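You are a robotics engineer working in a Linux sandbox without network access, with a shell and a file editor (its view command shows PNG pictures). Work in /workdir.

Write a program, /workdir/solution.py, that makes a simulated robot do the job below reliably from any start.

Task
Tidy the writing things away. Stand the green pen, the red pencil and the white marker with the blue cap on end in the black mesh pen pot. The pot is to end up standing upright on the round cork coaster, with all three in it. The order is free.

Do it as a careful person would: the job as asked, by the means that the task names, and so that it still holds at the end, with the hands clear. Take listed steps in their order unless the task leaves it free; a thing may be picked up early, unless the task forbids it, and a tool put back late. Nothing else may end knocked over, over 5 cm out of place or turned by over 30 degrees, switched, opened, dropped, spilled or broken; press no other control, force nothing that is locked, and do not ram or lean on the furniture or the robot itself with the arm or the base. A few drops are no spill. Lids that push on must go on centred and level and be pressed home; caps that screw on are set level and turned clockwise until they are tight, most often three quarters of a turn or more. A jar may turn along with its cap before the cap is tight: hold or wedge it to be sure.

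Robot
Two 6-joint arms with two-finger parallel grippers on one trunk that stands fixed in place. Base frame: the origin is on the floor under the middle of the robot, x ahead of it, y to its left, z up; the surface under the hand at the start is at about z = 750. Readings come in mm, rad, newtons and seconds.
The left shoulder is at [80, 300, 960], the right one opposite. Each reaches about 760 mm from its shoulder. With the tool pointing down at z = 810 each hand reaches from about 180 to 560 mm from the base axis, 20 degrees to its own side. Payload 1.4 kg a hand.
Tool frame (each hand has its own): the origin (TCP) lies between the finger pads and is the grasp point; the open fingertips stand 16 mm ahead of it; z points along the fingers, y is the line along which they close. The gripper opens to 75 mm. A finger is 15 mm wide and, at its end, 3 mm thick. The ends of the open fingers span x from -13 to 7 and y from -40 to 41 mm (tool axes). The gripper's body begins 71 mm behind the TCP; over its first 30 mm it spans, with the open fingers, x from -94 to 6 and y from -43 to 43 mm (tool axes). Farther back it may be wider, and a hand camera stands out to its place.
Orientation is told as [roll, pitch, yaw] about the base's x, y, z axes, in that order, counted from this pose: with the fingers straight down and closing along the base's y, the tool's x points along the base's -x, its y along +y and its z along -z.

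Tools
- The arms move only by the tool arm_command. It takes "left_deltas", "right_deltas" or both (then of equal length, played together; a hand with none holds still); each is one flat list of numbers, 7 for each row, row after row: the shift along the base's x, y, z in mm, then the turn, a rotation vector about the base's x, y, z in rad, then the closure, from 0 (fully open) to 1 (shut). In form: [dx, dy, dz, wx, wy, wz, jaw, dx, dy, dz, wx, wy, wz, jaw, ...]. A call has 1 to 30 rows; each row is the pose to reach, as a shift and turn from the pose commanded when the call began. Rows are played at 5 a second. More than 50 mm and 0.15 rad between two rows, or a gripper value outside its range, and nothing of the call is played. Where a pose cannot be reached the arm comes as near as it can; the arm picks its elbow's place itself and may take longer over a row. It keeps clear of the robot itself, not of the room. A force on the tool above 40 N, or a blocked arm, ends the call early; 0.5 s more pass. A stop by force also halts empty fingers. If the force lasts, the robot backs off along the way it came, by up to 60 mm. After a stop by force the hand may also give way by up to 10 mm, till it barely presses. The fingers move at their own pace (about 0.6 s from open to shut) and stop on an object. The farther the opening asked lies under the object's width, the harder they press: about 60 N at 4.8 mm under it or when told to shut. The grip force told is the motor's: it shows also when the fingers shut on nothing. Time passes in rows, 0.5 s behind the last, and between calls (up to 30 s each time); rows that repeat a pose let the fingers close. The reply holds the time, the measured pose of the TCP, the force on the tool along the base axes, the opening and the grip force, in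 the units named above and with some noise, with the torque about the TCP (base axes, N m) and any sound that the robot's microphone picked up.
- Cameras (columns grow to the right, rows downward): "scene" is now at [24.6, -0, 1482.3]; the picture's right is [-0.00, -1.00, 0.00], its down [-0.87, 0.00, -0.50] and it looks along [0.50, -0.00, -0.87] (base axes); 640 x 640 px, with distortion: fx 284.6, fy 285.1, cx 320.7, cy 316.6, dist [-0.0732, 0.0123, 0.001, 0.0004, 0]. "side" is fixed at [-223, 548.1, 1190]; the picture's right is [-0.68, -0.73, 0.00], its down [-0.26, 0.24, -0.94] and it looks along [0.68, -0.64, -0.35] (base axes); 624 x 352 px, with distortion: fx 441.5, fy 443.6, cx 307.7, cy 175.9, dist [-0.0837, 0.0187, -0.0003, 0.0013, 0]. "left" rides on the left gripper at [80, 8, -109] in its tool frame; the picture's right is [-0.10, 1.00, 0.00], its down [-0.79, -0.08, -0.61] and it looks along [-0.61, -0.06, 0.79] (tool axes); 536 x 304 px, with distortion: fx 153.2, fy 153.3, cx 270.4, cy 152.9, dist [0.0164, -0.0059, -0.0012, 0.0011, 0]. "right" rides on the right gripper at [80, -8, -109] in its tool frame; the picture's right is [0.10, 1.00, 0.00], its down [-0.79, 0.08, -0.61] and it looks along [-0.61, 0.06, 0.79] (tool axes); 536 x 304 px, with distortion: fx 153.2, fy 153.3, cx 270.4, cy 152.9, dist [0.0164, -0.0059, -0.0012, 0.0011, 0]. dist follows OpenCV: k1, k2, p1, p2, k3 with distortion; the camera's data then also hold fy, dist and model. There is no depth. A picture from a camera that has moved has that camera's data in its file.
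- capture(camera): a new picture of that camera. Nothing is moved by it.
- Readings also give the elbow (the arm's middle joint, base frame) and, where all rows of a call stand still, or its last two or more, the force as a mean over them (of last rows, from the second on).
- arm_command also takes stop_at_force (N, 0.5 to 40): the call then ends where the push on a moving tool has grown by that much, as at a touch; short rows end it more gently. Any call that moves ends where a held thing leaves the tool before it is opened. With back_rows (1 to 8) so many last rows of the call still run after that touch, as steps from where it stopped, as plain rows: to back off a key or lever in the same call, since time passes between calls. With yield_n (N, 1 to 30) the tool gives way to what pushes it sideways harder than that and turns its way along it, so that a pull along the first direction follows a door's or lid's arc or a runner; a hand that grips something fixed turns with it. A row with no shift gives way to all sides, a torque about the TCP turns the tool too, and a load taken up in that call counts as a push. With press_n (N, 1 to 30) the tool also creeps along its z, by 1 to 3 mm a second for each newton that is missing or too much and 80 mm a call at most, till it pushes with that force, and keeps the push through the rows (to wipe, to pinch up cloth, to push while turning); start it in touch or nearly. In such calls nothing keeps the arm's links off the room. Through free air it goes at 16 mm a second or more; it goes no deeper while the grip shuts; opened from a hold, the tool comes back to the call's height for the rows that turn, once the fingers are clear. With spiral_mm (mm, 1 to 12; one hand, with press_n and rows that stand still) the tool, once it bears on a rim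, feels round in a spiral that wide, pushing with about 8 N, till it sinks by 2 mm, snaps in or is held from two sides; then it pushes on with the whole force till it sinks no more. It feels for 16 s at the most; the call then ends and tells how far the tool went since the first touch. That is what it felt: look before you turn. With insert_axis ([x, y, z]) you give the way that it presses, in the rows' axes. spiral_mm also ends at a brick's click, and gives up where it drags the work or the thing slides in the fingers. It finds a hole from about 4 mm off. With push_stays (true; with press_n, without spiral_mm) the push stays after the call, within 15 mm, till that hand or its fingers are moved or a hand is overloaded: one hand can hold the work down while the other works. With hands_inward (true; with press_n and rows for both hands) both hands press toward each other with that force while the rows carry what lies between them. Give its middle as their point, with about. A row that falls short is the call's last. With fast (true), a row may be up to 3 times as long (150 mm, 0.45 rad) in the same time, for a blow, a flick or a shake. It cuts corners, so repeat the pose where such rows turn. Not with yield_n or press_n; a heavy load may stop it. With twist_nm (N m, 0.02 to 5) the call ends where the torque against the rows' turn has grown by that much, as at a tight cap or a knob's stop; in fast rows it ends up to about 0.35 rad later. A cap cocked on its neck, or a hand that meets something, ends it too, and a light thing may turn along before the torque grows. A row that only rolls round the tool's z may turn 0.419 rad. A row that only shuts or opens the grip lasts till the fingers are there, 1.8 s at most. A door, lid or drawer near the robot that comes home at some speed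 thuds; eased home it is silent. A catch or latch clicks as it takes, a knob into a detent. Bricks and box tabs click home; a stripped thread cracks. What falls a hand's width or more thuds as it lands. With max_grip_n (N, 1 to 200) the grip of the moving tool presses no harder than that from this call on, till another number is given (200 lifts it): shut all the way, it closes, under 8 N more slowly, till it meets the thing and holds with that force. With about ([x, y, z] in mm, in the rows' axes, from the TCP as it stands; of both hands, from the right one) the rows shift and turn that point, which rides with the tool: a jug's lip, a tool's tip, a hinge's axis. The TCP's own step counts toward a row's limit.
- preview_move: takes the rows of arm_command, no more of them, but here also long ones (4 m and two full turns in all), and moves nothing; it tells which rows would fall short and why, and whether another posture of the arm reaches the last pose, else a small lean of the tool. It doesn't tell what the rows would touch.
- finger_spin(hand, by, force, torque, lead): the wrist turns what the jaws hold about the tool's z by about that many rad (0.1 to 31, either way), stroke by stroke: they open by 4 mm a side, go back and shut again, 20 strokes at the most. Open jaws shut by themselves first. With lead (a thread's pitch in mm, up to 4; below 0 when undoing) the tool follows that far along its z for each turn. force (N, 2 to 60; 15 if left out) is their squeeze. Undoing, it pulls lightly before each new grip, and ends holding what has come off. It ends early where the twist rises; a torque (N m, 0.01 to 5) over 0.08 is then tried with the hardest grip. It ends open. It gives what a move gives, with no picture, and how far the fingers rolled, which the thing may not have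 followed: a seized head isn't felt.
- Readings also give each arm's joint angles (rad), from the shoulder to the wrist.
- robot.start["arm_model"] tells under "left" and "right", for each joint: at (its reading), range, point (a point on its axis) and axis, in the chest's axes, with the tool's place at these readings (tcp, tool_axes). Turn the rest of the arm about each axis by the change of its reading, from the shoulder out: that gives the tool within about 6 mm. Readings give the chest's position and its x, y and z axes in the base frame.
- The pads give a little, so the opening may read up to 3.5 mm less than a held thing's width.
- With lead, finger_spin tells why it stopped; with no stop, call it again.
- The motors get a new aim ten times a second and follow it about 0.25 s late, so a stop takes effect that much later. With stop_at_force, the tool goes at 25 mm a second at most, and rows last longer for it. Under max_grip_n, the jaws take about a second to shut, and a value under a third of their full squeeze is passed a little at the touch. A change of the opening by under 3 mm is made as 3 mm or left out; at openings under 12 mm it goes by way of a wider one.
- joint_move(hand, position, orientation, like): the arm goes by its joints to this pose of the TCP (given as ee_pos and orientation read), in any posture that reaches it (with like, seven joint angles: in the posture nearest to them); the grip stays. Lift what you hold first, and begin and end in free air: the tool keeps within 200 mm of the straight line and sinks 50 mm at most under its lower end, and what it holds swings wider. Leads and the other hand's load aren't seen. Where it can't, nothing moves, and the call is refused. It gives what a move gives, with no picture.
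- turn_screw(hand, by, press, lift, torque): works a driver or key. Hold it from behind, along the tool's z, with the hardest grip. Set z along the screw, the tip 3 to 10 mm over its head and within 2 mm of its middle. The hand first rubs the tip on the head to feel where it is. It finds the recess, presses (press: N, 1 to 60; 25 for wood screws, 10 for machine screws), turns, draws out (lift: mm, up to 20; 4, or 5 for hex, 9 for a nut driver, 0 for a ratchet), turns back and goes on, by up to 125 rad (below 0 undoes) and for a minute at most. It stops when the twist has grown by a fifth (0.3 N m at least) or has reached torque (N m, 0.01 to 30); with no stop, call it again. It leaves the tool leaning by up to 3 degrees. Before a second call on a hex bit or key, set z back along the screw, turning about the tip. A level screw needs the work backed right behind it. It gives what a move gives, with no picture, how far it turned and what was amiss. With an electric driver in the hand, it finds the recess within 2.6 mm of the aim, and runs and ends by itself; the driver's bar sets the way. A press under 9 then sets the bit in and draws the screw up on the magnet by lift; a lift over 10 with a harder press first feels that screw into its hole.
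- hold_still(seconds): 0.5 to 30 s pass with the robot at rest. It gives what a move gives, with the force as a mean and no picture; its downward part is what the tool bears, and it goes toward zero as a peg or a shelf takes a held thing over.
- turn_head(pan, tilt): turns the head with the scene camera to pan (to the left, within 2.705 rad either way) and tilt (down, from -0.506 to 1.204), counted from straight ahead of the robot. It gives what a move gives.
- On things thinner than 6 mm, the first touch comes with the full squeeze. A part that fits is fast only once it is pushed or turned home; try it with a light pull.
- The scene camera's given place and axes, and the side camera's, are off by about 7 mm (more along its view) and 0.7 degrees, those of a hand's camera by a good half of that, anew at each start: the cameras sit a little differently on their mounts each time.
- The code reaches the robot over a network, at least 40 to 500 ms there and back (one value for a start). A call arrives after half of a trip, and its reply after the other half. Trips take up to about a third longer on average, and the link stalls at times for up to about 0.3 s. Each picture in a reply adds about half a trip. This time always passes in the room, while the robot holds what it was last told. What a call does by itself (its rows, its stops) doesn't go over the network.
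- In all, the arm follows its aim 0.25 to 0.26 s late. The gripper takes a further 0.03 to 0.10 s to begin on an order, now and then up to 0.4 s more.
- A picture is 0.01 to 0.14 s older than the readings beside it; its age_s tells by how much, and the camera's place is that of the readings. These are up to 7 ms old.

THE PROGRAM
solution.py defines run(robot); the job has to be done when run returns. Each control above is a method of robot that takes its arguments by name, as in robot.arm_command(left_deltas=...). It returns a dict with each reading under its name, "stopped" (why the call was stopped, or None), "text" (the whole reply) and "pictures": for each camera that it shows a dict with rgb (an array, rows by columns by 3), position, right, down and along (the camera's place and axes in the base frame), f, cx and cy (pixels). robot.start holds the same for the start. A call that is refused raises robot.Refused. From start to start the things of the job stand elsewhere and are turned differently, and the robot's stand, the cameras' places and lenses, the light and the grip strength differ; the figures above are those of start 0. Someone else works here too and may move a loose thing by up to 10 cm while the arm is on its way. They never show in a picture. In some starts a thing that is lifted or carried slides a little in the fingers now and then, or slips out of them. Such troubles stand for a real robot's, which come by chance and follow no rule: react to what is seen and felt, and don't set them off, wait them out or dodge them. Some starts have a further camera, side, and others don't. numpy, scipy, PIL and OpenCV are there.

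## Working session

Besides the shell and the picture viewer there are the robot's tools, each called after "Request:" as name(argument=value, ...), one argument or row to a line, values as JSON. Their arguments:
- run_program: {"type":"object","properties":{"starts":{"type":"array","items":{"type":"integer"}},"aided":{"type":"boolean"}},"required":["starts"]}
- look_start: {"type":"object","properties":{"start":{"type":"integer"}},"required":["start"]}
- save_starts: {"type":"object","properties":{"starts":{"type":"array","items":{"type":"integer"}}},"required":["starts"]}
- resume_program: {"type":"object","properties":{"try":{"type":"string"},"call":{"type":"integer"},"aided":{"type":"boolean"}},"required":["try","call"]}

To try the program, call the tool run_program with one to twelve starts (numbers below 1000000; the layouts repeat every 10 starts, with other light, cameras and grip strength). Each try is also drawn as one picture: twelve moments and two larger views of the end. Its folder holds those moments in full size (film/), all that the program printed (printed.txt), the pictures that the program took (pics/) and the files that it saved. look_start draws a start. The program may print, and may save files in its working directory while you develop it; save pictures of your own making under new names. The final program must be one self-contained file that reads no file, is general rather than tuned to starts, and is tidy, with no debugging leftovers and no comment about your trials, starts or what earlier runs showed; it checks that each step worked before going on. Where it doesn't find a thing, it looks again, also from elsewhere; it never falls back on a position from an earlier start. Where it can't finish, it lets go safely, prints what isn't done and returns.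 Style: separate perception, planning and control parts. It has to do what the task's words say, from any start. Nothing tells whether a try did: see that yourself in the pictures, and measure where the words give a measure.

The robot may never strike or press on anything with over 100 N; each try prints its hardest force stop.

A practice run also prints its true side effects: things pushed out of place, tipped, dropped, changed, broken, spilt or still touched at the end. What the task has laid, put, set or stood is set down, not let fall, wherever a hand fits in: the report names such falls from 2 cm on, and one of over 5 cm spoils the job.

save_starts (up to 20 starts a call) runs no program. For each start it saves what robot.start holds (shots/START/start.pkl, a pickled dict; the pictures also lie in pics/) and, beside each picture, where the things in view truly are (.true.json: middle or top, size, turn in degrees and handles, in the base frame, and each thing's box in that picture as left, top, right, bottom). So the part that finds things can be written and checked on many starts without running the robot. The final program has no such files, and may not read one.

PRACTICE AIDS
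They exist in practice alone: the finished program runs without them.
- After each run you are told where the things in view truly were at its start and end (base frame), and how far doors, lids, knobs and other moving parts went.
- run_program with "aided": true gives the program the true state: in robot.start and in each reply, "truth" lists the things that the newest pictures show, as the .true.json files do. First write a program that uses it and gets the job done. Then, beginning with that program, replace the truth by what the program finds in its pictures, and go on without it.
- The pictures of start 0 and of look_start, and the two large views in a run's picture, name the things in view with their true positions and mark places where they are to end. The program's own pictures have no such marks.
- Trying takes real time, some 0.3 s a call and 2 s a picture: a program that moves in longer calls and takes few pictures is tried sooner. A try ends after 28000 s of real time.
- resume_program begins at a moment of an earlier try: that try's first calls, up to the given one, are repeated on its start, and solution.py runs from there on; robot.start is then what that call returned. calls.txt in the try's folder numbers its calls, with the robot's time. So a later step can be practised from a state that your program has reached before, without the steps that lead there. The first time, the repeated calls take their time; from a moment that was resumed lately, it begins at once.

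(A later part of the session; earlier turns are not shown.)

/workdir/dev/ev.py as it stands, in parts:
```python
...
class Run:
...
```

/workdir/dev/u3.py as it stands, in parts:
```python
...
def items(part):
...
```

```bash
cd /workdir; cat src/f_plan.py
```

```text
# ======================================================================
# Planning: free space and routes
# ======================================================================

class Space:
    """Where one arm may move: over the front strip of the desk, clear of things and of the other arm.

    How deep the strip is depends on the level; to the sides of the job's things it narrows.
    """

    ROUTE_MARGIN = 22.0
    LEVELS, DEPTHS, SIDE_DEPTH = (790, 800, 880, 910), (350, 420, 420, 355), 300

    def __init__(self, kin, desk, scene, other_arm, without=()):
        self.kin, self.desk = kin, desk
        self.obstacles = np.concatenate([scene.obstacles(without), other_arm + [0, 0, 0, 12]]).astype(np.float32)
        things = scene.obstacles()[:, :3]
        self.depths = np.clip(np.max(desk.depth(things), initial=0) + 30, self.DEPTHS, (420, *self.DEPTHS[1:]))
        self.span = np.percentile(desk.sideways(things), (0, 100)) + (-40, 40) if len(things) else (-np.inf, np.inf)

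    def room(self, points):
        """How far points are from what stands at the back of the desk, and from the robot's stand."""
        sideways = self.desk.sideways(points)
        narrowed = np.maximum(max(self.DEPTHS) - np.abs(sideways - np.clip(sideways, *self.span)), self.SIDE_DEPTH)
        back = np.minimum(np.interp(points[..., 2], self.LEVELS, self.depths), narrowed) - self.desk.depth(points)
        shelf = np.maximum(points[..., 0] - 135, points[..., 2] - 897)
        return np.minimum(np.minimum(back, shelf), norm(points[..., :2]) - 70)

    def ball_clearance(self, centres, radii, floor):
        apart = cdist(centres.reshape(-1, 3), self.obstacles[:, :3]) - self.obstacles[:, 3]
        gaps = np.minimum(apart.min(1).reshape(centres.shape[:-1]), centres[..., 2] - floor)
        return np.min(gaps - radii, -1)

    def clearance(self, q, width, load=None, floor=DESK_Z):
        """The least gap at each of the postures q, with a load given as spheres in the tool frame."""
        pose, balls = self.kin.pose(q), self.kin.balls(q)[:, 2:]
        corners = pose.apply(hand_corners(round(width)))
        local = (self.obstacles[:, :3] - pose.p[:, None].astype(np.float32)) @ pose.R.astype(np.float32)
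        elbow, foot = self.kin.links(q)[0][1][:, None], self.kin.base - 60 * UP
        gaps = [np.min(hand_distance(local, width) - self.obstacles[:, 3], 1),
                np.min(np.minimum(self.room(corners), corners[..., 2] - floor), 1),
                np.min(segment_distance(corners, foot, elbow), 1) - 55,
                np.min(self.room(balls), 1) - self.kin.LINK_RADIUS,
                self.ball_clearance(balls, self.kin.LINK_RADIUS, DESK_Z)]
        if load is not None:
            gaps.append(self.ball_clearance(pose.apply(load[:, :3]), load[:, 3], floor))
        return np.min(gaps, 0)

    def detours(self, start, goal):
        """Paths by way of two postures each, the straight one among them."""
        def raised(q, heights):
            pose = self.kin.pose(q)
            postures, margin = self.kin.solve(Pose(pose.p + heights[:, None] * UP, np.tile(pose.R, (len(heights), 1, 1))))
            return np.where(margin[:, None] > -0.05, postures, q)

        random, count = np.random.default_rng(6), 500
        size = np.linspace(0, 1, count)
        ends = [raised(q, 170 * random.uniform(0, 1, count) * np.minimum(6 * size, 1)) for q in (start, goal)]
        vias = [a + (b - a) * random.uniform(0, 0.5, (count, 1)) * random.integers(2, size=(count, 1))
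                + 0.45 * size[:, None] ** 2 * random.normal(size=(count, 6)) for a, b in (ends, ends[::-1])]
        low, high = np.minimum.reduce([self.kin.limits[0], start, goal]), np.maximum.reduce([self.kin.limits[1], start, goal])
        return np.stack(np.broadcast_arrays(start, *np.clip(vias, low, high), goal), 1)

    def route(self, start, goal, width, load=None):
        """A short path of postures that keeps its margin, or nears obstacles only as its ends do; or None."""
        paths = self.detours(start, goal)
        middles = self.kin.pose(subdivided(paths, 4)).p
        legs = norm(np.diff(paths, axis=1) * [2, 2, 1.5, 1, 1, 0.7]).sum(1)
        cost = 150 * legs + norm(np.diff(middles, axis=1)).sum(1)
        if load is not None:
            cost += np.mean(4 * np.maximum(70 - self.desk.depth(middles), 0) + middles[..., 2], 1)
        at_start, at_goal = self.clearance(np.array([start, goal]), width, load)
        best = (-6.0, None)
        for path in paths[np.argsort(cost)]:
            fine, way = evenly(self.kin, path, 14.0)
            wanted = np.minimum(np.minimum(at_start + 0.1 * way, at_goal + 0.1 * (way[-1] - way)), self.ROUTE_MARGIN)
            spare = np.min(self.clearance(fine, width, load) - wanted)
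            if spare > -1.5:
                return path
            best = max(best, (spare, path), key=lambda found: found[0])
        return best[1]


def subdivided(path, parts):
    """Paths of postures with each leg cut into so many parts."""
    shares = np.arange(parts)[:, None] / parts
    legs = path[..., :-1, None, :] + shares * np.diff(path, axis=-2)[..., None, :]
    return np.concatenate([legs.reshape(path.shape[:-2] + (-1, 6)), path[..., -1:, :]], -2)


def way_along(kin, path, lever):
    """How far the hand has gone at each posture; a turn counts with the given lever."""
    pose = kin.pose(path)
    turns = norm(rotvec(pose.R[1:] @ np.swapaxes(pose.R[:-1], 1, 2)))
    return np.r_[0, np.cumsum(np.maximum(norm(np.diff(pose.p, axis=0)), lever * turns) + 1e-6)]


def resampled(path, way, wanted):
    return np.column_stack([np.interp(wanted, way, joint) for joint in path.T])


def evenly(kin, path, spacing):
    """A path's postures at even steps of the hand, and the way up to each."""
    path = subdivided(path, 8)
    way = way_along(kin, path, 130)
    wanted = np.linspace(0, way[-1], int(way[-1] / spacing) + 2)
    return resampled(path, way, wanted), wanted


def straight(start, goal, count=7):
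    """Poses along the straight line between two."""
    steps = np.linspace(0, 1, count)[:, None] * start.step_to(goal)
    return Pose(start.p + steps[:, :3], turn(steps[:, 3:]) @ start.R)


def reach_and_clearance(space, poses, width, floor=DESK_Z):
    """For stacks of poses that an arm passes in turn: the postures, the least margin and the least clearance."""
    postures, margins = map(np.array, zip(*map(space.kin.solve, poses)))
    margin, clearance = margins.min(0), np.full(margins.shape[1], -50.0)
    reached = np.flatnonzero(margin > 0)
    for batch in np.array_split(reached, len(reached) // 150 + 1):
        if len(batch):
            clearance[batch] = np.min([space.clearance(q[batch], width, floor=floor) for q in postures], 0)
    return postures, margin, clearance


# ======================================================================
# Planning: picking, standing and laying rods
# ======================================================================

HOVER = 55.0


@dataclass(frozen=True)
class Grasp:
    """A rod in a hand's tool frame, and the opening with which the hand comes to it.

    With a skew the hand comes askew, and the shutting fingers turn the rod on the desk by that angle.
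    """
    hand: str
    held: Rod
    width: float
    skew: float = 0.0

    def pose(self, rod):
        """The tool's pose that gets the rod, lying on the desk, into this grasp."""
        R = frame(turn(self.skew * UP) @ rod.axis, -UP) @ frame(self.held.axis, UP).T
        return Pose(rod.at(self.held.station) - R @ self.held.at(self.held.station), R)

    def made_at(self, tool, rod):
        """How the rod will be held if the fingers shut with the tool where it is."""
        off = tool.inverse().apply(rod.at(self.held.station)) - self.held.at(self.held.station)
        return self.held.shifted((off @ self.held.axis) * self.held.axis)


def hovering(kin, pose, height=HOVER):
    """The pose lifted; near the end of the arm's reach also drawn in a little."""
    inward = at_height(kin.base - pose.p, 0)
    return pose.shifted(height * (UP + 0.6 * ramp(norm(inward), 400, 500)[..., None] * unit(inward)))


def skimming(pose, kind):
    """The pose lifted until the fingertips just clear the rod."""
    return pose.shifted((2 * kind.radius + 4) * UP)


def between_pads(points):
    """Whether points of the tool frame lie between the ends of the fingers."""
    x, z = points[..., 0], points[..., 2]
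    return (z < 16) & (z > -25) & (x < 6) & (x > -6 - 0.89 * (16 - z))


def holds(kind, stations):
    """The ways to take a lying rod at these stations, with the fingertips on the desk."""
    for station, tilt, sign in itertools.product(stations, np.radians([-30, -20, -10, 0, 10, 18, 25]), (1, -1)):
        axis, down = sign * np.array([np.cos(tilt), 0, np.sin(tilt)]), np.array([-np.sin(tilt), 0, np.cos(tilt)])
        line = (np.max(FINGERTIP @ down) - kind.radius) * down + np.arange(-50, 50, 0.5)[:, None] * axis
        pinched = line[between_pads(line)]
        if len(pinched) >= 22:
            grip = pinched[np.argmin(np.abs(pinched[:, 0] - max(pinched[:, 0].mean(), -6)))]
            yield Rod(kind, grip - station * axis, axis)


def pick_merit(space, grasp, rod, spare=3.0):
    """How good a grasp is to reach and to hold; None if it cannot be made and lifted with room to spare."""
    pose = grasp.pose(rod)
    poses = [pose, skimming(pose, rod.kind), hovering(space.kin, pose)]
    _, (margin,), (clearance,) = reach_and_clearance(space, [pose[None] for pose in poses], grasp.width, -np.inf)
    swept = straight(pose, poses[-1], 5).apply(grasp.held.spheres[:, :3])
    lying, lifted = (space.ball_clearance(balls, rod.kind.radius, -np.inf) for balls in (rod.spheres[:, :3], swept))
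    if clearance < spare or lifted.min() < min(lying, 12) - 7 + spare:
        return None
    tips = pose.apply([[0, side * (grasp.width / 2 + 1), 16] for side in (-1, 1)])
    pinched = np.sum(between_pads(grasp.held.at(np.arange(rod.kind.length))))
    return 0.6 * min(clearance, 15) + 25 * min(margin, 0.25) + 5 * space.desk.bare(tips).mean() + 0.5 * min(pinched, 19)


@dataclass(frozen=True)
class Insertion:
    """Tool poses with the rod over the pot, on its floor, and after letting go; params is what they came from."""
    hover: Pose
    seated: Pose
    away: Pose
    params: np.ndarray
    merit: float


def release_width(kind):
    return 2 * kind.radius + 14


def insertion_poses(scene, held, params):
    """Tool poses and the rod's clearance for: azimuth, lean, the lean's side, and the offset at half height."""
    azimuth, lean, side = params[:, :3].T
    lean, kind = np.clip(lean, 0.07, 0.45), held.kind
    top, foot = sorted(held.ends, key=norm)
    up = np.cos(lean)[:, None] * UP + np.sin(lean)[:, None] * heading(azimuth + side)
    R = frame(up, heading(azimuth)) @ frame(unit(top - foot), UP).T
    middle = scene.pot + at_height(params[:, 3:], POT_HEIGHT / 2)
    on_floor, at_mouth, over_mouth = (middle + up * (level - POT_HEIGHT / 2) / up[:, 2:]
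                                      for level in (POT_FLOOR + 1, POT_HEIGHT, POT_HEIGHT + 24))
    gap = POT_INSIDE - np.maximum(norm((on_floor - scene.pot)[:, :2]), norm((at_mouth - scene.pot)[:, :2]))
    for rod in scene.potted.values():
        apart = segment_distance(rod.spheres[:, :3], on_floor[:, None], (over_mouth + 60 * up)[:, None])
        gap = np.minimum(gap, apart.min(1) - rod.kind.radius + 2)
    seated = Pose(on_floor - R @ foot, R)
    away = seated.shifted(-55 * R[..., 2] + 8 * UP)
    return seated.shifted(over_mouth - on_floor), seated, away, gap - kind.radius


def plan_insertion(space, scene, held, like=None, rounds=5):
    """The best way to stand the held rod in the pot, close to the insertion like if given; or None."""
    def merit(params, thorough=True):
        hover, seated, away, gap = insertion_poses(scene, held, params)
        value = np.minimum(gap, 11) + 0.1 * gap - 3 * params[:, 2] ** 2 - 12 * np.abs(params[:, 1] - 0.28)
        if like is not None:
            value -= 5 * np.minimum(norm(wrapped(params - like.params)[:, :3] * [1, 2, 0.5]), 1)
        if not thorough:
            margin = np.min([space.kin.solve(pose)[1] for pose in (hover, seated, away)], 0)
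            return value + 25 * np.minimum(margin, 0.25) - 100 * (margin <= 0)
        poses = [seated, seated.shifted(0.3 * (hover.p - seated.p)), hover, away]
        _, margin, clearance = reach_and_clearance(space, poses, release_width(held.kind))
        return value + 25 * np.minimum(margin, 0.25) + 0.8 * np.minimum(clearance, 14) - 100 * ((clearance < 1) | (gap < 0))

    random, count = np.random.default_rng(7), 2500
    seeds = np.column_stack([random.uniform(-np.pi, np.pi, count), random.uniform(0.1, 0.42, count),
                             random.normal(0, 0.5, count), random.normal(0, 9, (count, 2))])
    seeds = seeds[np.argsort(-merit(seeds, False) + random.normal(0, 2, count))[:30 + 20 * rounds]]
    seeds = seeds if like is None else np.vstack([seeds, like.params])
    params, value = climb(merit, seeds, np.array([0.15, 0.05, 0.2, 4, 4]), rounds, keep=5, brood=12)
    if value < -40:
        return None
    hover, seated, away, _ = insertion_poses(scene, held, params[None])
    return Insertion(hover[0], seated[0], away[0], params, value)


def ranked_grasps(spaces, rod, stations, failed, skews=(0.0,)):
    """Reachable grasps of a lying rod with their merits; those like the failed ones count less."""
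    ranked = []
    for hand, held, skew in itertools.product(HANDS, holds(rod.kind, stations), skews):
        for slack in (24, 14):
            width = 2 * rod.kind.radius / np.cos(skew) + 32 * abs(np.tan(skew)) + slack
            grasp = Grasp(hand, held, width, skew)
            merit = pick_merit(spaces[hand], grasp, rod)
            if merit is not None:
                alike = sum(other.hand == hand and norm(other.held.back - held.back) < 40 for other in failed)
                ranked.append((merit + 0.4 * slack - 3 * alike ** 2, grasp))
                break
    return sorted(ranked, key=lambda entry: -entry[0])


def any_grasp(spaces, rod, failed):
    """The best grasp anywhere along a lying rod, no more askew than need be; or None."""
    for skews in ((0.0,), (-0.35, 0.35), (-0.65, 0.65)):
        ranked = ranked_grasps(spaces, rod, np.linspace(*rod.kind.grips, 5), failed, skews)
        if ranked:
            return ranked[0][1]
    return None


def plan_potting(spaces, scene, rod, failed):
    """The best grasp of a lying rod together with an insertion for it, or None."""
    plans = []
    for merit, grasp in ranked_grasps(spaces, rod, rod.kind.grips, failed):
        insertion = plan_insertion(spaces[grasp.hand], scene, grasp.held, rounds=1)
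        if insertion:
            kin = spaces[grasp.hand].kin
            change = norm(kin.solve(grasp.pose(rod))[0] - kin.solve(insertion.hover)[0])
            plans.append((merit + insertion.merit - 2 * change, grasp, insertion))
    return max(plans, key=lambda plan: plan[0])[1:] if plans else None


def plan_laying(space, held, near):
    """Tool poses that lay the held rod on free desk in the neighbourhood of near; the best first."""
    places = desk_places(space.desk)
    places = places[(np.abs(space.desk.depth(places) - 160) < 90) & (norm(places[:, :2] - near[:2]) < 400)]
    random = np.random.default_rng(8)
    places = places[random.integers(len(places), size=1200)]
    tilt = np.clip(np.arctan(held.axis[2] / held.axis[0]), -0.55, 0.45)
    in_tool = frame(np.array([np.cos(tilt), 0, np.sin(tilt)]), UP)
    R = frame(heading(random.uniform(-np.pi, np.pi, len(places))), -UP) @ in_tool.T
    lowest = min(np.min(FINGERTIP @ R[0, 2]), np.min(held.ends @ R[0, 2]) - held.kind.radius)
    poses = Pose(at_height(places - R @ held.middle, DESK_Z - lowest), R)
    passed = [poses, hovering(space.kin, poses)]
    _, margin, clearance = reach_and_clearance(space, passed, release_width(held.kind), -np.inf)
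    along = poses.apply(held.spheres[:, :3])
    gap = np.minimum(clearance, space.ball_clearance(along, held.kind.radius, -np.inf))
    merit = (np.minimum(gap, 55) + 60 * np.minimum(margin, 0.25) - 0.15 * norm(places[:, :2] - near[:2])
             + 30 * space.desk.bare(along).mean(1) + 0.5 * np.minimum(space.desk.depth(along).min(1), 90))
    return [poses[k] for k in np.argsort(-merit) if gap[k] > 5]


# ======================================================================
# Planning: carrying the pot, and looking on
# ======================================================================

RIM_WIDTH, RIM_APPROACH, POT_LIFT = 22.0, 80.0, 18.0


@dataclass(frozen=True)
class Carry:
    """A hand's grip on the pot's wall (the tool, from the pot's underside), and where and how far turned it ends."""
    hand: str
    grip: Pose
    goal: np.ndarray
    twist: float
    merit: float

    def pose(self, pot, share=0.0):
        return Pose(pot, turn(share * self.twist * UP)) @ self.grip


def backed(pose, distance):
    """The pose drawn back along the fingers."""
    return pose.shifted(-distance * pose.R[..., 2])


def pot_outline(pot):
    return np.concatenate([pot + circle(POT_RADIUS, 6) + level * UP for level in (0, POT_HEIGHT)])


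def staging_places(desk, scene):
    """Some free places for the pot, apart from each other and well within both hands' reach; the best first."""
    places = desk_places(desk)[::7]
    places = places[(np.abs(desk.depth(places) - 165) < 85) & (norm(places - scene.pot) > 70)]
    gap = scene.room_for_pot(places)
    if scene.coaster is not None:
        gap = np.minimum(gap, norm(places - scene.coaster) - COASTER_RADIUS - POT_RADIUS + 30)
    merit = np.minimum(gap, 80) + 40 * desk.bare(places) - 0.25 * norm(places[:, :2] - [380, 0])
    taken = []
    for place in places[gap > 35][np.argsort(-merit[gap > 35])]:
        if len(taken) < 8 and all(norm(place - other) > 80 for other in taken):
            taken.append(place)
    return taken


def rim_grips():
    """Tool poses astride the pot's wall, from its underside, and how firm each is."""
    side, tilt, flip, depth = all_pairings(np.arange(48) * np.pi / 24, np.radians(np.arange(0, 61, 10)), (1, -1), (14, 5))
    outward = heading(side)
    ahead = -(flip * np.sin(tilt))[:, None] * np.cross(UP, outward) - np.cos(tilt)[:, None] * UP
    R = np.roll(frame(flip[:, None] * outward, ahead), 1, -1)
    return Pose(at_height((POT_RADIUS - 1.5) * outward, POT_HEIGHT - depth), R), 0.7 * depth - 5 * tilt ** 2


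def plan_carry(hand, space, bare_space, scene, goal, failed, like=None):
    """The best way for a hand to take the pot by its wall and bring it to goal, or None.

    space has the empty pot among its obstacles, bare_space has no pot.  Only if there is no other way
    may the hand brush the loose rods in the pot.  Grips like those of failed carries count less.
    """
    grips, merit = rim_grips()
    poses = [backed(grips.shifted(scene.pot), back) for back in (0, 25, 50, RIM_APPROACH)]
    _, margin, clearance = reach_and_clearance(space, poses, RIM_WIDTH)
    merit += 2 * np.minimum(clearance, 8) + 25 * np.minimum(margin, 0.25)
    free = clearance > 1
    for rod in scene.potted.values():
        free &= segment_distance(poses[0].p, *rod.ends) > rod.kind.radius + 12
    if scene.potted:
        rods = np.concatenate([rod.spheres for rod in scene.potted.values()])
        gap = np.min([hand_distance((rods[:, :3] - pose.p[:, None]) @ pose.R, RIM_WIDTH) - rods[:, 3] for pose in poses], (0, 2))
        merit += 0.6 * np.minimum(gap, 22) + 2 * np.minimum(gap, 6)
        free &= gap > -9
    if like is not None:
        merit -= 8 * np.minimum(norm(rotvec(grips.R @ like.grip.R.T)), 1)
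    merit -= 3 * sum(norm(grips.p - other.grip.p) < 25 for other in failed if other.hand == hand) ** 2
    taken = np.flatnonzero(free)
    taken, twist = all_pairings(taken[np.argsort(-merit[taken])[:110]], np.arange(-2.0, 2.1, 0.4))
    poses = []
    for share, lift in ((0, POT_LIFT), (0.33, POT_LIFT), (0.67, POT_LIFT), (1, 0)):
        turned = axis_turns(2, share * twist)
        place = scene.pot + share * (goal - scene.pot) + lift * UP
        poses.append(Pose(place + np.einsum("nij,nj->ni", turned, grips.p[taken]), turned @ grips.R[taken]))
    _, margin, clearance = reach_and_clearance(bare_space, poses + [backed(poses[-1], RIM_APPROACH)], RIM_WIDTH)
    merit = np.where(clearance > 3, merit[taken] + 25 * np.minimum(margin, 0.25) - 2.5 * np.abs(twist), -np.inf)
    if not np.isfinite(merit).any():
        return None
    best = np.argmax(merit)
    return Carry(hand, grips[taken[best]], goal, float(twist[best]), float(merit[best]))


def in_sight(eyes, points, blockers):
    """Whether no sphere stands between each eye and each of its points."""
    apart = segment_distance(blockers[:, :3], eyes[..., None, None, :], points[..., None, :])
    return np.all(apart > blockers[:, 3], -1)


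def plan_lookout(space, mount, half_field, targets, blockers, now, distance=250.0):
    """Postures from which a hand's camera sees the targets past the blockers, and enough desk; the best first."""
    def visible(tool, points):
        local = (points - tool.p[:, None]) @ tool.R
        seen = (local - mount.p) @ mount.R
        inside = np.all(np.abs(seen[..., :2]) < half_field * seen[..., 2:], -1)
        return inside & in_sight(mount.p, local, hand_spheres(OPEN)[:-2] - [0, 0, 0, 3])

    random, count = np.random.default_rng(9), 9000
    centre = targets.mean(0)
    rise = random.uniform(0.45, 1.15, count)[:, None]
    back = np.cos(rise) * heading(random.uniform(-np.pi, np.pi, count)) + np.sin(rise) * UP
    eye = centre + back * distance * random.uniform(0.75, 1.45, (count, 1))
    ahead = unit(-back + random.normal(0, 0.35, (count, 3)) - 0.3 * UP)
    R = np.roll(frame(ahead, random.normal(size=(count, 3))), 2, -1)
    tool = Pose(eye - R @ mount.p, R)
    postures, margin = space.kin.solve(tool)
    taken = np.flatnonzero(margin > 0.03)[:1500]
    taken = taken[np.argsort(-visible(tool[taken], targets).mean(1), kind="stable")[:350]]
    if not len(taken):
        return postures[taken]
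    tool, eye, postures = tool[taken], eye[taken], postures[taken]
    seen = np.mean(visible(tool, targets) & in_sight(eye, targets, blockers), 1)
    wood = space.desk.points[::16, ::16][space.desk.mask[::16, ::16] > 0]
    wood = wood[np.argsort(norm(wood - centre))[:150]]
    grain = np.sum(visible(tool, wood) & (norm(wood - eye[:, None]) < 430), 1)
    from_head = segment_distance(space.kin.balls(postures)[:, -8:, None], space.desk.eye, targets).min(1) > 55
    baseline = norm(np.cross(unit(eye - centre), unit(space.desk.eye - centre)))
    clearance = space.clearance(postures, OPEN)
    merit = (60 * seen + 0.4 * np.minimum(grain, 70) + 8 * from_head.mean(1) + 20 * baseline + 0.3 * np.minimum(clearance, 55)
             - 0.08 * np.abs(norm(eye - centre) - distance) - 3 * norm(postures - now))
    good = np.flatnonzero((clearance > 22) & (seen > 0.4))
    return postures[good[np.argsort(-merit[good])]]


def plan_parking(hand, space):
    """A posture near the shoulder, out of the head camera's way, in which the hand faces the desk."""
    side = 1 if hand == "left" else -1
    back, inward = all_pairings(np.arange(0, 121, 20.0), np.arange(0, 101, 20.0))
    places = np.column_stack([280 - back, side * (310 - inward), np.full_like(back, 985)])
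    poses = Pose(places, np.tile(turn([-0.35 * side, -0.22, 0]) @ TOOL_DOWN, (len(places), 1, 1)))
    (postures,), _, clearance = reach_and_clearance(space, [poses], OPEN)
    return postures[np.argmax(np.minimum(clearance, 10) - 0.2 * np.hypot(back, 1.5 * inward))]
```

```bash
cd /workdir; cat src/g_control.py src/a_base.py
```

```text
# ======================================================================
# Control: the arms and the cameras
# ======================================================================

class Setback(Exception):
    """A step did not work out; the job looks at the desk again and plans anew."""


class NoRoute(Setback):
    """An arm has no free way to where it is wanted, and has not moved."""


@dataclass(frozen=True)
class Pace:
    """The most that a row may shift and turn."""
    shift: float
    angle: float


BRISK, LADEN, GENTLE = Pace(38, 0.11), Pace(28, 0.1), Pace(13, 0.05)


class Arm:
    """Moves one hand to true poses, making up for the joints' friction and for the error of their readings.

    The lead is how far each joint's command lies beyond its reading.
    """

    FRICTION_LEAD = np.array([4, 9, 6.5, 6.5, 5.5, 5]) / 1000
    MOST_ROWS, ROW_SHIFT, ROW_TURN = 27, 48.0, 0.145

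    def __init__(self, robot, hand):
        start = robot.start
        self.robot, self.hand = robot, hand
        self.kin = Kinematics(start["arm_model"][hand], start["chest position"])
        read = Pose(np.array(start[f"{hand}_ee_pos"], float),
                    Rotation.from_euler("xyz", start[f"{hand}_orientation"]).as_matrix() @ TOOL_DOWN)
        view = View(start["pictures"][hand])
        self.model = HandModel(self.kin, read.inverse() @ view.pose)
        self.half_field = 0.88 * view.size / 2 / view.focal
        self.readings, self.lead = self.kin.posture(start[f"{hand}_joint angles"]), np.zeros(6)
        self.width, self.opening = float(start[f"{hand}_gripper_width"]), OPEN
        self.held = None

    @property
    def pose(self):
        return self.model.tool(self.readings)

    @property
    def posture(self):
        return self.kin.solve(self.pose)[0]

    @property
    def spheres(self):
        return self.kin.spheres(self.posture, self.width)

    @property
    def outward(self):
        """The level way from the shoulder to the hand."""
        return at_height(self.pose.p - self.kin.base, 0)

    @property
    def load(self):
        return None if self.held is None else self.held.spheres

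    def grips_rod(self):
        return self.held is not None and -4.5 < self.width - 2 * self.held.kind.radius < 4

    def grips_wall(self):
        return 1.0 < self.width < 7.5

    def play(self, commands, **options):
        """Sends commanded postures as rows, with the present opening, and takes in the readings."""
        origin, poses = self.kin.pose(self.readings + self.lead), self.kin.pose(commands)
        jaw = np.clip(1 - self.opening / OPEN, 0, 1)
        rows = [float(value) for k in range(len(commands)) for value in (*origin.step_to(poses[k]), jaw)]
        try:
            reply = self.robot.arm_command(**{f"{self.hand}_deltas": rows}, **options)
        except self.robot.Refused as refusal:
            raise Setback(f"the {self.hand} arm's move was refused: {refusal}") from refusal
        self.width = float(reply[f"{self.hand}_gripper_width"])
        self.readings = self.kin.posture(reply[f"{self.hand}_joint angles"])
        self.lead = np.clip(commands[-1] - self.readings, -self.FRICTION_LEAD, self.FRICTION_LEAD)
        if reply["stopped"]:
            self.lead = np.zeros(6)
            raise Setback(f"the {self.hand} arm was stopped: {reply['stopped']}")

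    def stay(self, rows, **options):
        """Holds the posture, without the push that a touch has left."""
        lead = np.clip(self.lead, -self.FRICTION_LEAD, self.FRICTION_LEAD)
        self.play(np.tile(self.readings + lead, (rows, 1)), **options)

    def readings_at(self, posture):
        """What the motors will read when the arm truly has this posture."""
        readings = posture
        for _ in range(3):
            readings = readings + np.clip(posture - self.kin.solve(self.model.tool(readings))[0], -0.15, 0.15)
        return readings

    def commands_for(self, path, way, count):
        """Commands for so many rows along a path of wanted readings, with an easy start and end."""
        time = np.linspace(0, 1, count + 1)
        wanted = resampled(path, way, way[-1] * (time - 0.1 * np.sin(2 * np.pi * time)))
        lead, commands = self.lead, [self.readings + self.lead]
        for before, after in zip(wanted, wanted[1:]):
            lead = np.clip(lead + 12 * (after - before), -self.FRICTION_LEAD, self.FRICTION_LEAD)
            commands.append(after + lead)
        return np.array(commands)

    def follow(self, path, pace):
        """Goes along true postures that begin where the arm is."""
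        path = subdivided(path, 8)
        way = way_along(self.kin, path, pace.shift / pace.angle)
        share = (way / way[-1])[:, None]
        path = path + (1 - share) * (self.readings - path[0]) + share * (self.readings_at(path[-1]) - path[-1])
        for count in itertools.count(int(1.45 * way[-1] / pace.shift) + 2):
            commands = self.commands_for(path, way, count)
            if np.diff(way_along(self.kin, commands, self.ROW_SHIFT / self.ROW_TURN)).max() < self.ROW_SHIFT:
                break
        for rows in np.array_split(commands[1:], -(-count // self.MOST_ROWS)):
            self.play(rows)

    def slide(self, goal, pace=GENTLE, tolerance=None):
        """Goes straight to a true pose, and again while it misses by more than the tolerance."""
        for _ in range(1 if tolerance is None else 3):
            postures, margin = self.kin.solve(straight(self.pose, goal))
            if margin[1:].min() < min(margin[0], 0) - 0.07:
                raise Setback(f"the {self.hand} arm cannot go straight on from here")
            self.follow(postures, pace)
            if tolerance is not None and self.miss(goal) < tolerance:
                break

    def miss(self, goal):
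        return norm(self.pose.step_to(goal) * np.repeat([1, 70], 3))

    def touch_down(self, direction=-UP):
        """Creeps on until the fingers, or what they hold, bear lightly on something.

        That leaves the command beyond the touch, the farther the more the arm is stretched.
        """
        self.stay(11, press_n=2, insert_axis=[float(value) for value in direction])
        give = 2 + (norm(self.outward) / 120) ** 2
        pressed = self.kin.pose(self.readings + self.lead).shifted(give * direction)
        self.lead = self.kin.solve(pressed)[0] - self.readings

    def grip(self, force):
        self.opening = 0.0
        self.stay(7, max_grip_n=force)

    def open(self, width):
        self.opening, self.held = width, None
        self.stay(4)


class Eyes:
    """Takes pictures and gives them as views whose poses hold in the desk map's frame."""

    def __init__(self, robot, arms):
        self.robot, self.arms = robot, arms
        self.head_step = np.zeros(6)
        self.desk = None

    def picture(self, camera):
        return View(self.robot.capture(camera=camera)["pictures"][camera])

    def hide_robot(self, view, own=None):
        for arm in self.arms.values():
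            tool, width = arm.pose, round(arm.width)
            if arm is own:
                view.hide_behind([tool.apply(part) for part in hand_parts(width, camera=False)], 2)
            else:
                links = [np.linspace(*bone, 4)[:, None] + 36 * OCTAHEDRON for bone in arm.kin.bones(arm.posture)]
                view.hide_behind([tool.apply(part) for part in hand_parts(width)] + [link.reshape(-1, 3) for link in links], 4)

    def head(self):
        view = self.picture("scene")
        view.pose = view.pose.nudged(self.head_step)
        self.hide_robot(view)
        return view

    def hand(self, arm):
        """The view of a hand's camera, or None if the desk's grain does not tell where it is."""
        view, model = self.picture(arm.hand), arm.model
        readings = arm.kin.solve(view.pose @ model.given_mount.inverse())[0]
        arm.readings, arm.lead = readings, arm.lead + arm.readings - readings
        if arm.opening > 25 and len(model.mount_shifts) < 7:
            shift = mount_shift(view, model.given_mount, arm.width)
            model.mount_shifts += [] if shift is None else [shift]
        view.pose = model.camera(readings)
        self.hide_robot(view, arm)
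        fix = self.desk.locate(view, view.pose)
        if fix is None:
            return None
        model.learn(readings, fix)
        view.pose = fix.pose
        return view

    def look(self, *arms):
        """The views of these hands that can be placed, and the head's."""
        return [view for view in map(self.hand, arms) if view] + [self.head()]

    def map_desk(self, head, coaster):
        """Maps the desk without the coaster, whose raised edge would mislead a match."""
        self.desk = DeskMap(head)
        for place in (coaster, find_coaster([head], desk_places(self.desk))):
            if place is not None:
                self.desk.keep(norm(self.desk.points - place) > COASTER_RADIUS + 16)

    def face_desk(self):
        self.robot.turn_head(pan=0.0, tilt=1.05)
        self.survey()

    def survey(self, coaster=None):
        """Views of all three cameras, after which the head's pose is refined and the desk mapped anew."""
        head = self.head()
        self.map_desk(head, coaster)
        views = {arm: self.hand(arm) for arm in self.arms.values()}
        step = head_correction([arm.model for arm in views], head.pose, self.head_step)
        self.head_step, head.pose = self.head_step + step, head.pose.nudged(step)
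        self.map_desk(head, coaster)
        for arm, view in views.items():
            if view:
                view.pose = arm.model.fixes[-1].pose
        return [view for view in views.values() if view] + [head]
"""Stand a pen, a pencil and a marker in the mesh pot, and the pot on the coaster.

Parts: geometry, the things of the job, perception (pictures to places), planning
(places to paths), control (paths to calls) and the job.  Units: mm, rad, newtons.

The head camera's picture of the desk defines the frame in which everything is found
and planned.  Each hand picture is matched against it, which tells where that hand
really is, whatever its motors read.
"""
import itertools
from collections import Counter
from contextlib import suppress
from dataclasses import dataclass, field, replace
from functools import cached_property, lru_cache

import cv2
import numpy as np
from scipy import ndimage
from scipy.spatial import cKDTree
from scipy.spatial.distance import cdist
from scipy.spatial.transform import Rotation

# ======================================================================
# Geometry
# ======================================================================

UP = np.array([0.0, 0.0, 1.0])
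TOOL_DOWN = np.diag([-1.0, 1.0, -1.0])
OCTAHEDRON = np.concatenate([np.eye(3), -np.eye(3)])
HANDS = ("left", "right")


def norm(v):
    return np.sqrt(np.sum(np.square(v), axis=-1))


def unit(v):
    v = np.asarray(v, float)
    return v / np.maximum(norm(v), 1e-9)[..., None]


def turn(vector):
    return Rotation.from_rotvec(vector).as_matrix()


def rotvec(matrix):
    return Rotation.from_matrix(matrix).as_rotvec()


def wrapped(angle):
    return (angle + np.pi) % (2 * np.pi) - np.pi


def heading(angle):
    """Level unit vectors at these angles from the base's x."""
    angle = np.asarray(angle, float)
    return np.stack([np.cos(angle), np.sin(angle), np.zeros_like(angle)], -1)


def bearing(v):
    return np.arctan2(v[..., 1], v[..., 0])


def at_height(points, z):
    points = np.asarray(points, float)
    return np.concatenate([points[..., :2], np.zeros_like(points[..., :1]) + np.asarray(z)[..., None]], -1)


def ramp(x, low, high):
    return np.clip((x - low) / (high - low), 0, 1)


def all_pairings(*values):
    """Every combination of the given lists, as one flat array for each list."""
    return [grid.ravel() for grid in np.meshgrid(*values, indexing="ij")]


def circle(radius, count):
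    return radius * heading(np.arange(count) * 2 * np.pi / count)


def frame(first, toward):
    """Right-handed axes (columns): the first as given, the second as near to toward as it can be."""
    first, toward = np.broadcast_arrays(first, toward)
    third = unit(np.cross(first, toward))
    return np.stack([first, np.cross(third, first), third], -1)


def spheres(centres, radius):
    """Rows of x, y, z and radius."""
    centres = np.reshape(centres, (-1, 3))
    return np.column_stack([centres, np.full(len(centres), radius)])


def carried(pose, balls):
    return np.column_stack([pose.apply(balls[:, :3]), balls[:, 3]])


def segment_distance(points, start, end):
    along = end - start
    share = np.clip(np.sum((points - start) * along, -1) / np.sum(along * along, -1), 0, 1)
    return norm(points - start - share[..., None] * along)


def climb(score, seeds, sigma, rounds=9, keep=10, brood=14):
    """The best parameters that a narrowing random search finds from the seeds, and their score."""
    random = np.random.default_rng(1)
    params = np.asarray(seeds, float)
    for k in range(rounds):
        best = params[np.argsort(-score(params))[:keep]]
        offspring = np.repeat(best, brood, 0)
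        params = np.concatenate([best, offspring + random.normal(size=offspring.shape) * sigma * 0.72 ** k])
    values = score(params)
    return params[np.argmax(values)], float(values.max())


@dataclass(frozen=True)
class Pose:
    """A place p and axes R (columns), or stacks of them."""
    p: np.ndarray
    R: np.ndarray

    def __matmul__(self, other):
        return Pose(self.p + self.R @ other.p, self.R @ other.R)

    def __getitem__(self, index):
        return Pose(self.p[index], self.R[index])

    def inverse(self):
        return Pose(-self.R.T @ self.p, self.R.T)

    def apply(self, points):
        points = np.asarray(points, float)
        return points @ np.swapaxes(self.R, -1, -2) + (self.p[..., None, :] if points.ndim > 1 else self.p)

    def shifted(self, shift):
        return Pose(self.p + shift, self.R)

    def nudged(self, step):
        """Shifted by step[:3] and turned about its own place by step[3:], in the base's axes."""
        return Pose(self.p + step[:3], turn(step[3:]) @ self.R)

    def step_to(self, other):
        return np.concatenate([other.p - self.p, rotvec(other.R @ self.R.T)])


# ======================================================================
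# The things of the job
# ======================================================================

DESK_Z = 750.0
POT_RADIUS, POT_INSIDE, POT_HEIGHT, POT_FLOOR = 40.0, 36.5, 98.0, 3.0
COASTER_RADIUS, COASTER_HEIGHT = 50.0, 6.0


@dataclass(frozen=True)
class Kind:
    """A writing thing.  Bands are (colour, from, to, radius, weight), counted from its back end."""
    name: str
    length: float
    radius: float
    bands: tuple
    grips: tuple


MARKER = Kind("marker", 135, 9.0, (("blue", 0, 8, 7.5, 1.5), ("white", 8, 87, 8.3, 0.6),
                                   ("blue", 89, 135, 9.0, 1.5)), (16, 119))
PEN = Kind("pen", 142, 5.0, (("green", 9.5, 57.5, 4.8, 1.2), ("green", 61, 90.5, 4.8, 1.2),
                             ("dark", 90.5, 122.5, 4.8, 0.5)), (22, 116))
PENCIL = Kind("pencil", 172, 4.0, (("red", 24.5, 160, 3.8, 0.7), ("reddish", 0, 160, 3.8, 0.7),
                                   ("pink", 0, 10.5, 3.8, 1.2), ("white", 10.5, 24.5, 3.8, 1.2)), (36, 140))
KINDS = (MARKER, PEN, PENCIL)


@dataclass(frozen=True)
class Rod:
    """A writing thing in place: its back end and the direction toward its front end."""
    kind: Kind
    back: np.ndarray
    axis: np.ndarray

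    def at(self, s):
        return self.back + np.multiply.outer(s, self.axis)

    @property
    def ends(self):
        return self.at([0.0, self.kind.length])

    @property
    def middle(self):
        return self.at(self.kind.length / 2)

    @property
    def station(self):
        """Of a rod in a tool frame: how far from its back end the fingers have it."""
        return -self.back @ self.axis

    @property
    def spheres(self):
        radius = self.kind.radius
        return spheres(self.at(np.linspace(radius / 2, self.kind.length - radius / 2, 20)), radius)

    def distance(self, points):
        """How far points are from its middle line, seen from above."""
        return segment_distance(points[..., :2], *self.ends[:, :2])

    def moved(self, pose):
        return Rod(self.kind, pose.apply(self.back), pose.R @ self.axis)

    def shifted(self, shift):
        return Rod(self.kind, self.back + shift, self.axis)


def pot_spheres(pot):
    levels = np.array([POT_HEIGHT - 2, 84, 70, 56, 42, 28, 15, 4])
    return spheres(pot + circle(POT_RADIUS - 2, 28) + levels[:, None, None] * UP, 2.5)


@dataclass
class Scene:
    """What is known of the desk.

    The pot is given by the middle of its underside, the coaster by that of its top.
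    Presumed names the things that did not show, and are taken to be hidden in or under the pot as before.
    """
    pot: np.ndarray = None
    coaster: np.ndarray = None
    lying: dict = field(default_factory=dict)
    potted: dict = field(default_factory=dict)
    presumed: set = field(default_factory=set)

    def missing(self):
        found = {"pot": self.pot is not None, "coaster": self.coaster is not None}
        found.update({kind.name: kind in self.lying or kind in self.potted for kind in KINDS})
        return [name for name in found if not found[name]]

    def off_centre(self):
        return norm(self.pot[:2] - self.coaster[:2])

    def ground(self, places):
        """The level at which the pot would stand at these places."""
        if self.coaster is None:
            return np.full(np.shape(places)[:-1], DESK_Z)
        return DESK_Z + COASTER_HEIGHT * ramp(norm(places[..., :2] - self.coaster[:2]), 92, 48)

    def room_for_pot(self, places):
        """How far the pot would be from the nearest lying rod at these places."""
        gaps = [rod.distance(places) - rod.kind.radius - POT_RADIUS for rod in self.lying.values()]
        return np.min([np.full(np.shape(places)[:-1], 100.0)] + gaps, 0)

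    def move_pot(self, place):
        self.potted = {kind: rod.shifted(place - self.pot) for kind, rod in self.potted.items()}
        self.pot = place

    def obstacles(self, without=()):
        """The things as spheres, but for the rods or the "pot" named, and a coaster under such a lying rod."""
        parts = [np.empty((0, 4))] + [rod.spheres for kind, rod in self.lying.items() if kind not in without]
        taken = [rod for kind, rod in self.lying.items() if kind in without]
        if self.coaster is not None and all(rod.distance(self.coaster) > COASTER_RADIUS + 5 for rod in taken):
            parts.append(spheres(self.coaster - 3 * UP + np.r_[circle(47, 28), circle(25, 8)], 3))
        if self.pot is not None and "pot" not in without:
            parts += [pot_spheres(self.pot)] + [rod.spheres for kind, rod in self.potted.items() if kind not in without]
        return np.concatenate(parts)
```

```bash
cd /workdir/dev; cat ev.py; cat > z1.py <<'E'
from ev import *
r=Run('15_28')
for i in (106,107,111,115,119,123):
    n,k,rep=r.log[i]
    print(i,n,{a:b for a,b in k.items() if 'deltas' not in a}, np.round(np.array(k['right_deltas']).reshape(-1,7)[-1],2))
    print(rep['text'][:1500]); print()
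E
python3 z1.py; ls ../runs/015_start28/pics | tail -40
```

```text
from draw import *
import _all
KN={k.name:k for k in KINDS}
TN={'marker':'marker pen','pen':'pen','pencil':'pencil'}
class Run:
    def __init__(s,n):
        a,_,b=str(n).partition('_');s.d=glob.glob(f'/workdir/runs/{int(a):03d}_start{b or chr(42)}')[0]
        s.log=pickle.load(open(s.d+'/log.pkl','rb'))
        s.ev,s.models,s.head_step=pickle.load(open(s.d+'/events.pkl','rb'))
    def un(s,x):
        if isinstance(x,tuple):
            if x[0]=='View':
                v=View(s.log[x[1]][2]['pictures'][x[2]]);v.pose=Pose(x[3],x[4]);v.call,v.camera=x[1],x[2]
                v.free_depth=cv2.imdecode(x[5],cv2.IMREAD_UNCHANGED).astype(np.float32);return v
            if x[0]=='Kind': return KN[x[1]]
            if x[0]=='Arm': return dict(hand=x[1],pose=s.un(x[2]),width=x[3],held=s.un(x[4]))
            if x[0]=='Data':
                c=getattr(_all,x[1],None);f={k:s.un(v) for k,v in x[2].items()}
                try: return c(**{k:v for k,v in f.items() if k in c.__dataclass_fields__})
                except Exception: return f
            if x[0]=='Dict': return {s.un(k):s.un(v) for k,v in x[1]}
        if isinstance(x,list): return [s.un(v) for v in x]
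        return x
    def events(s,*names,lo=0,hi=1e9):
        for e in s.ev:
            if (not names or e['name'] in names) and lo<=e['at']<=hi: yield {k:s.un(v) for k,v in e.items()}
    def truth(s,at,back=3):
        th={}
        for i in range(max(at-back,0),min(at,len(s.log))):
            r=s.log[i][2]
            if isinstance(r,dict):
                for t in r.get('truth') or []: th[t['name']]=t
        return th
106 arm_command {} [ 0.04 -0.31 24.59  0.   -0.   -0.    1.  ]
clock: 221.4
left_ee_pos: [353.3, 213.7, 871.0]
left_orientation: [-0.311, 0.471, 0.595]
left_ft_force: [-3.9, 0.2, 0.2]
left_torque: [-0.07, -0.05, -0.04]
left_gripper_width: 74.9
left_finger_force: 0.0
left_joint angles: [-0.051, 0.536, 0.0, 1.785, 1.065, 1.063, 0.555]
left_elbow: [215.0, 308.0, 1186.9]
right_ee_pos: [276.1, 80.7, 849.7]
right_orientation: [0.032, -0.543, 1.333]
right_ft_force: [0.2, -0.2, -3.4]
right_torque: [0.05, -0.01, 0.0]
right_gripper_width: 5.1
right_finger_force: 30.5
right_joint angles: [1.009, 0.449, 0.0, 1.852, 0.332, 1.375, -0.283]
right_elbow: [132.1, -186.0, 1197.9]
right joints allow a turn about the tool's z of: [2.443, -1.745]
chest position: [-0.2, 0.0, 960.0]
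chest axes: [[1.0, 0.0, 0.0], [0.0, 1.0, 0.0], [0.0, 0.0, 1.0]]
head pan, tilt: [0.0, 1.051]

107 arm_command {} [ 1.19  6.55  9.72  0.03 -0.02  0.    1.  ]
clock: 222.7
left_ee_pos: [353.3, 213.8, 871.0]
left_orientation: [-0.311, 0.471, 0.595]
left_ft_force: [-2.4, 0.6, 0.2]
left_torque: [0.03, 0.02, -0.04]
left_gripper_width: 74.9
left_finger_force: 0.0
left_joint angles: [-0.051, 0.536, 0.0, 1.785, 1.065, 1.063, 0.555]
left_elbow: [215.0, 308.0, 1186.9]
right_ee_pos: [277.2, 85.3, 857.6]
right_orientation: [0.024, -0.569, 1.337]
right_ft_force: [0.4, 0.8, -4.2]
right_torque: [0.03, 0.03, 0.04]
right_gripper_width: 5.1
right_finger_force: 30.4
right_joint angles: [1.011, 0.435, 0.0, 1.848, 0.321, 1.375, -0.278]
right_elbow: [130.1, -188.9, 1198.9]
right joints allow a turn about the tool's z of: [2.443, -1.745]
chest position: [-0.2, 0.0, 960.0]
chest axes: [[1.0, 0.0, 0.0], [0.0, 1.0, 0.0], [0.0, 0.0, 1.0]]
head pan, tilt: [0.0, 1.051]

111 arm_command {} [ 44.77 -14.06  -6.35  -0.01   0.     0.     1.  ]
clock: 226.6
left_ee_pos: [353.5, 213.8, 871.0]
left_orientation: [-0.311, 0.471, 0.595]
left_ft_force: [-3.3, 0.4, -0.1]
left_torque: [-0.02, -0.02, -0.07]
left_gripper_width: 74.9
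left_finger_force: 0.2
left_joint angles: [-0.051, 0.536, 0.0, 1.784, 1.065, 1.063, 0.555]
left_elbow: [215.0, 308.0, 1186.9]
right_ee_pos: [321.3, 76.9, 862.4]
right_orientation: [0.017, -0.585, 1.335]
right_ft_force: [-5.6, -4.7, -0.6]
right_torque: [0.05, -0.02, -0.08]
right_gripper_width: 5.1
right_finger_force: 29.9
right_joint angles: [0.909, 0.48, 0.0, 1.763, 0.363, 1.325, -0.363]
right_elbow: [147.0, -188.0, 1193.8]
right joints allow a turn about the tool's z of: [2.443, -1.571]
chest position: [-0.2, 0.0, 960.0]
chest axes: [[1.0, 0.0, 0.0], [0.0, 1.0, 0.0], [0.0, 0.0, 1.0]]
head pan, tilt: [0.0, 1.051]

115 arm_command {} [109.19 -20.15  -3.45  -0.01  -0.01   0.01   1.  ]
clock: 231.7
left_ee_pos: [353.7, 213.8, 871.1]
left_orientation: [-0.312, 0.471, 0.595]
left_ft_force: [-3.2, -0.5, 0.0]
left_torque: [-0.01, -0.01, -0.01]
left_gripper_width: 74.9
left_finger_force: 0.1
left_joint angles: [-0.051, 0.538, 0.0, 1.784, 1.065, 1.063, 0.555]
left_elbow: [215.0, 308.0, 1186.9]
right_ee_pos: [395.5, 63.5, 870.0]
right_orientation: [0.157, -0.565, 1.293]
right_ft_force: [-9.6, -3.4, 4.6]
right_torque: [-0.15, 0.29, -0.13]
right_gripper_width: 3.1
right_finger_force: 26.6
right_joint angles: [0.726, 0.698, 0.0, 1.363, 0.672, 1.141, -0.522]
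right_elbow: [202.0, -174.1, 1162.3]
right joints allow a turn about the tool's z of: [2.618, -1.396]
chest position: [-0.4, 0.0, 960.0]
chest axes: [[1.0, 0.0, 0.0002], [0.0, 1.0, 0.0], [-0.0002, 0.0, 1.0]]
head pan, tilt: [0.0, 1.051]

119 arm_command {} [ 60.18 -11.74   8.04  -0.03  -0.13  -0.03   1.  ]
clock: 235.8
left_ee_pos: [353.7, 213.8, 871.0]
left_orientation: [-0.312, 0.471, 0.595]
left_ft_force: [-3.6, 0.4, 0.7]
left_torque: [0.01, -0.02, -0.04]
left_gripper_width: 74.9
left_finger_force: 0.1
left_joint angles: [-0.051, 0.538, 0.0, 1.784, 1.065, 1.063, 0.555]
left_elbow: [215.0, 308.0, 1186.9]
right_ee_pos: [432.4, 63.2, 882.3]
right_orientation: [0.117, -0.59, 1.309]
right_ft_force: [-8.6, 0.0, 8.2]
right_torque: [-0.26, 0.85, -0.07]
right_gripper_width: 7.4
right_finger_force: 34.3
right_joint angles: [0.679, 0.773, 0.0, 1.189, 0.75, 1.138, -0.569]
right_elbow: [218.9, -172.1, 1149.1]
right joints allow a turn about the tool's z of: [2.793, -1.396]
chest position: [-0.5, 0.0, 960.0]
chest axes: [[1.0, 0.0, 0.0003], [0.0, 1.0, 0.0], [-0.0003, 0.0, 1.0]]
head pan, tilt: [0.0, 1.051]

123 arm_command {} [ -5.26  -2.08 -15.18  -0.     0.01   0.     1.  ]
clock: 238.5
left_ee_pos: [353.8, 213.8, 871.0]
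left_orientation: [-0.312, 0.471, 0.595]
left_ft_force: [-2.8, 0.3, 1.2]
left_torque: [0.01, -0.01, -0.02]
left_gripper_width: 74.9
left_finger_force: 0.0
left_joint angles: [-0.051, 0.538, 0.0, 1.782, 1.065, 1.063, 0.555]
left_elbow: [215.0, 308.0, 1186.9]
right_ee_pos: [447.3, 70.0, 884.6]
right_orientation: [0.046, -0.648, 1.351]
right_ft_force: [-9.1, -1.3, 8.5]
right_torque: [-0.1, 0.82, -0.08]
right_gripper_width: 9.8
right_finger_force: 30.5
right_joint angles: [0.675, 0.766, 0.0, 1.213, 0.656, 1.147, -0.579]
right_elbow: [218.0, -173.2, 1149.9]
right joints allow a turn about the tool's z of: [2.793, -1.396]
chest position: [-0.4, 0.0, 960.0]
chest axes: [[1.0, 0.0, 0.0002], [0.0, 1.0, 0.0], [-0.0002, 0.0, 1.0]]
head pan, tilt: [0.0, 1.051]

134_right.json
134_right.png
135_left.json
135_left.png
136_scene.json
136_scene.png
138_right.json
138_right.png
139_left.json
139_left.png
140_scene.json
140_scene.png
142_right.json
142_right.png
143_left.json
143_left.png
144_scene.json
144_scene.png
153_scene.json
153_scene.png
154_left.json
154_left.png
155_right.json
155_right.png
157_left.json
157_left.png
158_scene.json
158_scene.png
161_right.json
161_right.png
162_scene.json
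162_scene.png
165_left.json
165_left.png
166_scene.json
166_scene.png
169_right.json
169_right.png
170_scene.json
170_scene.png
```

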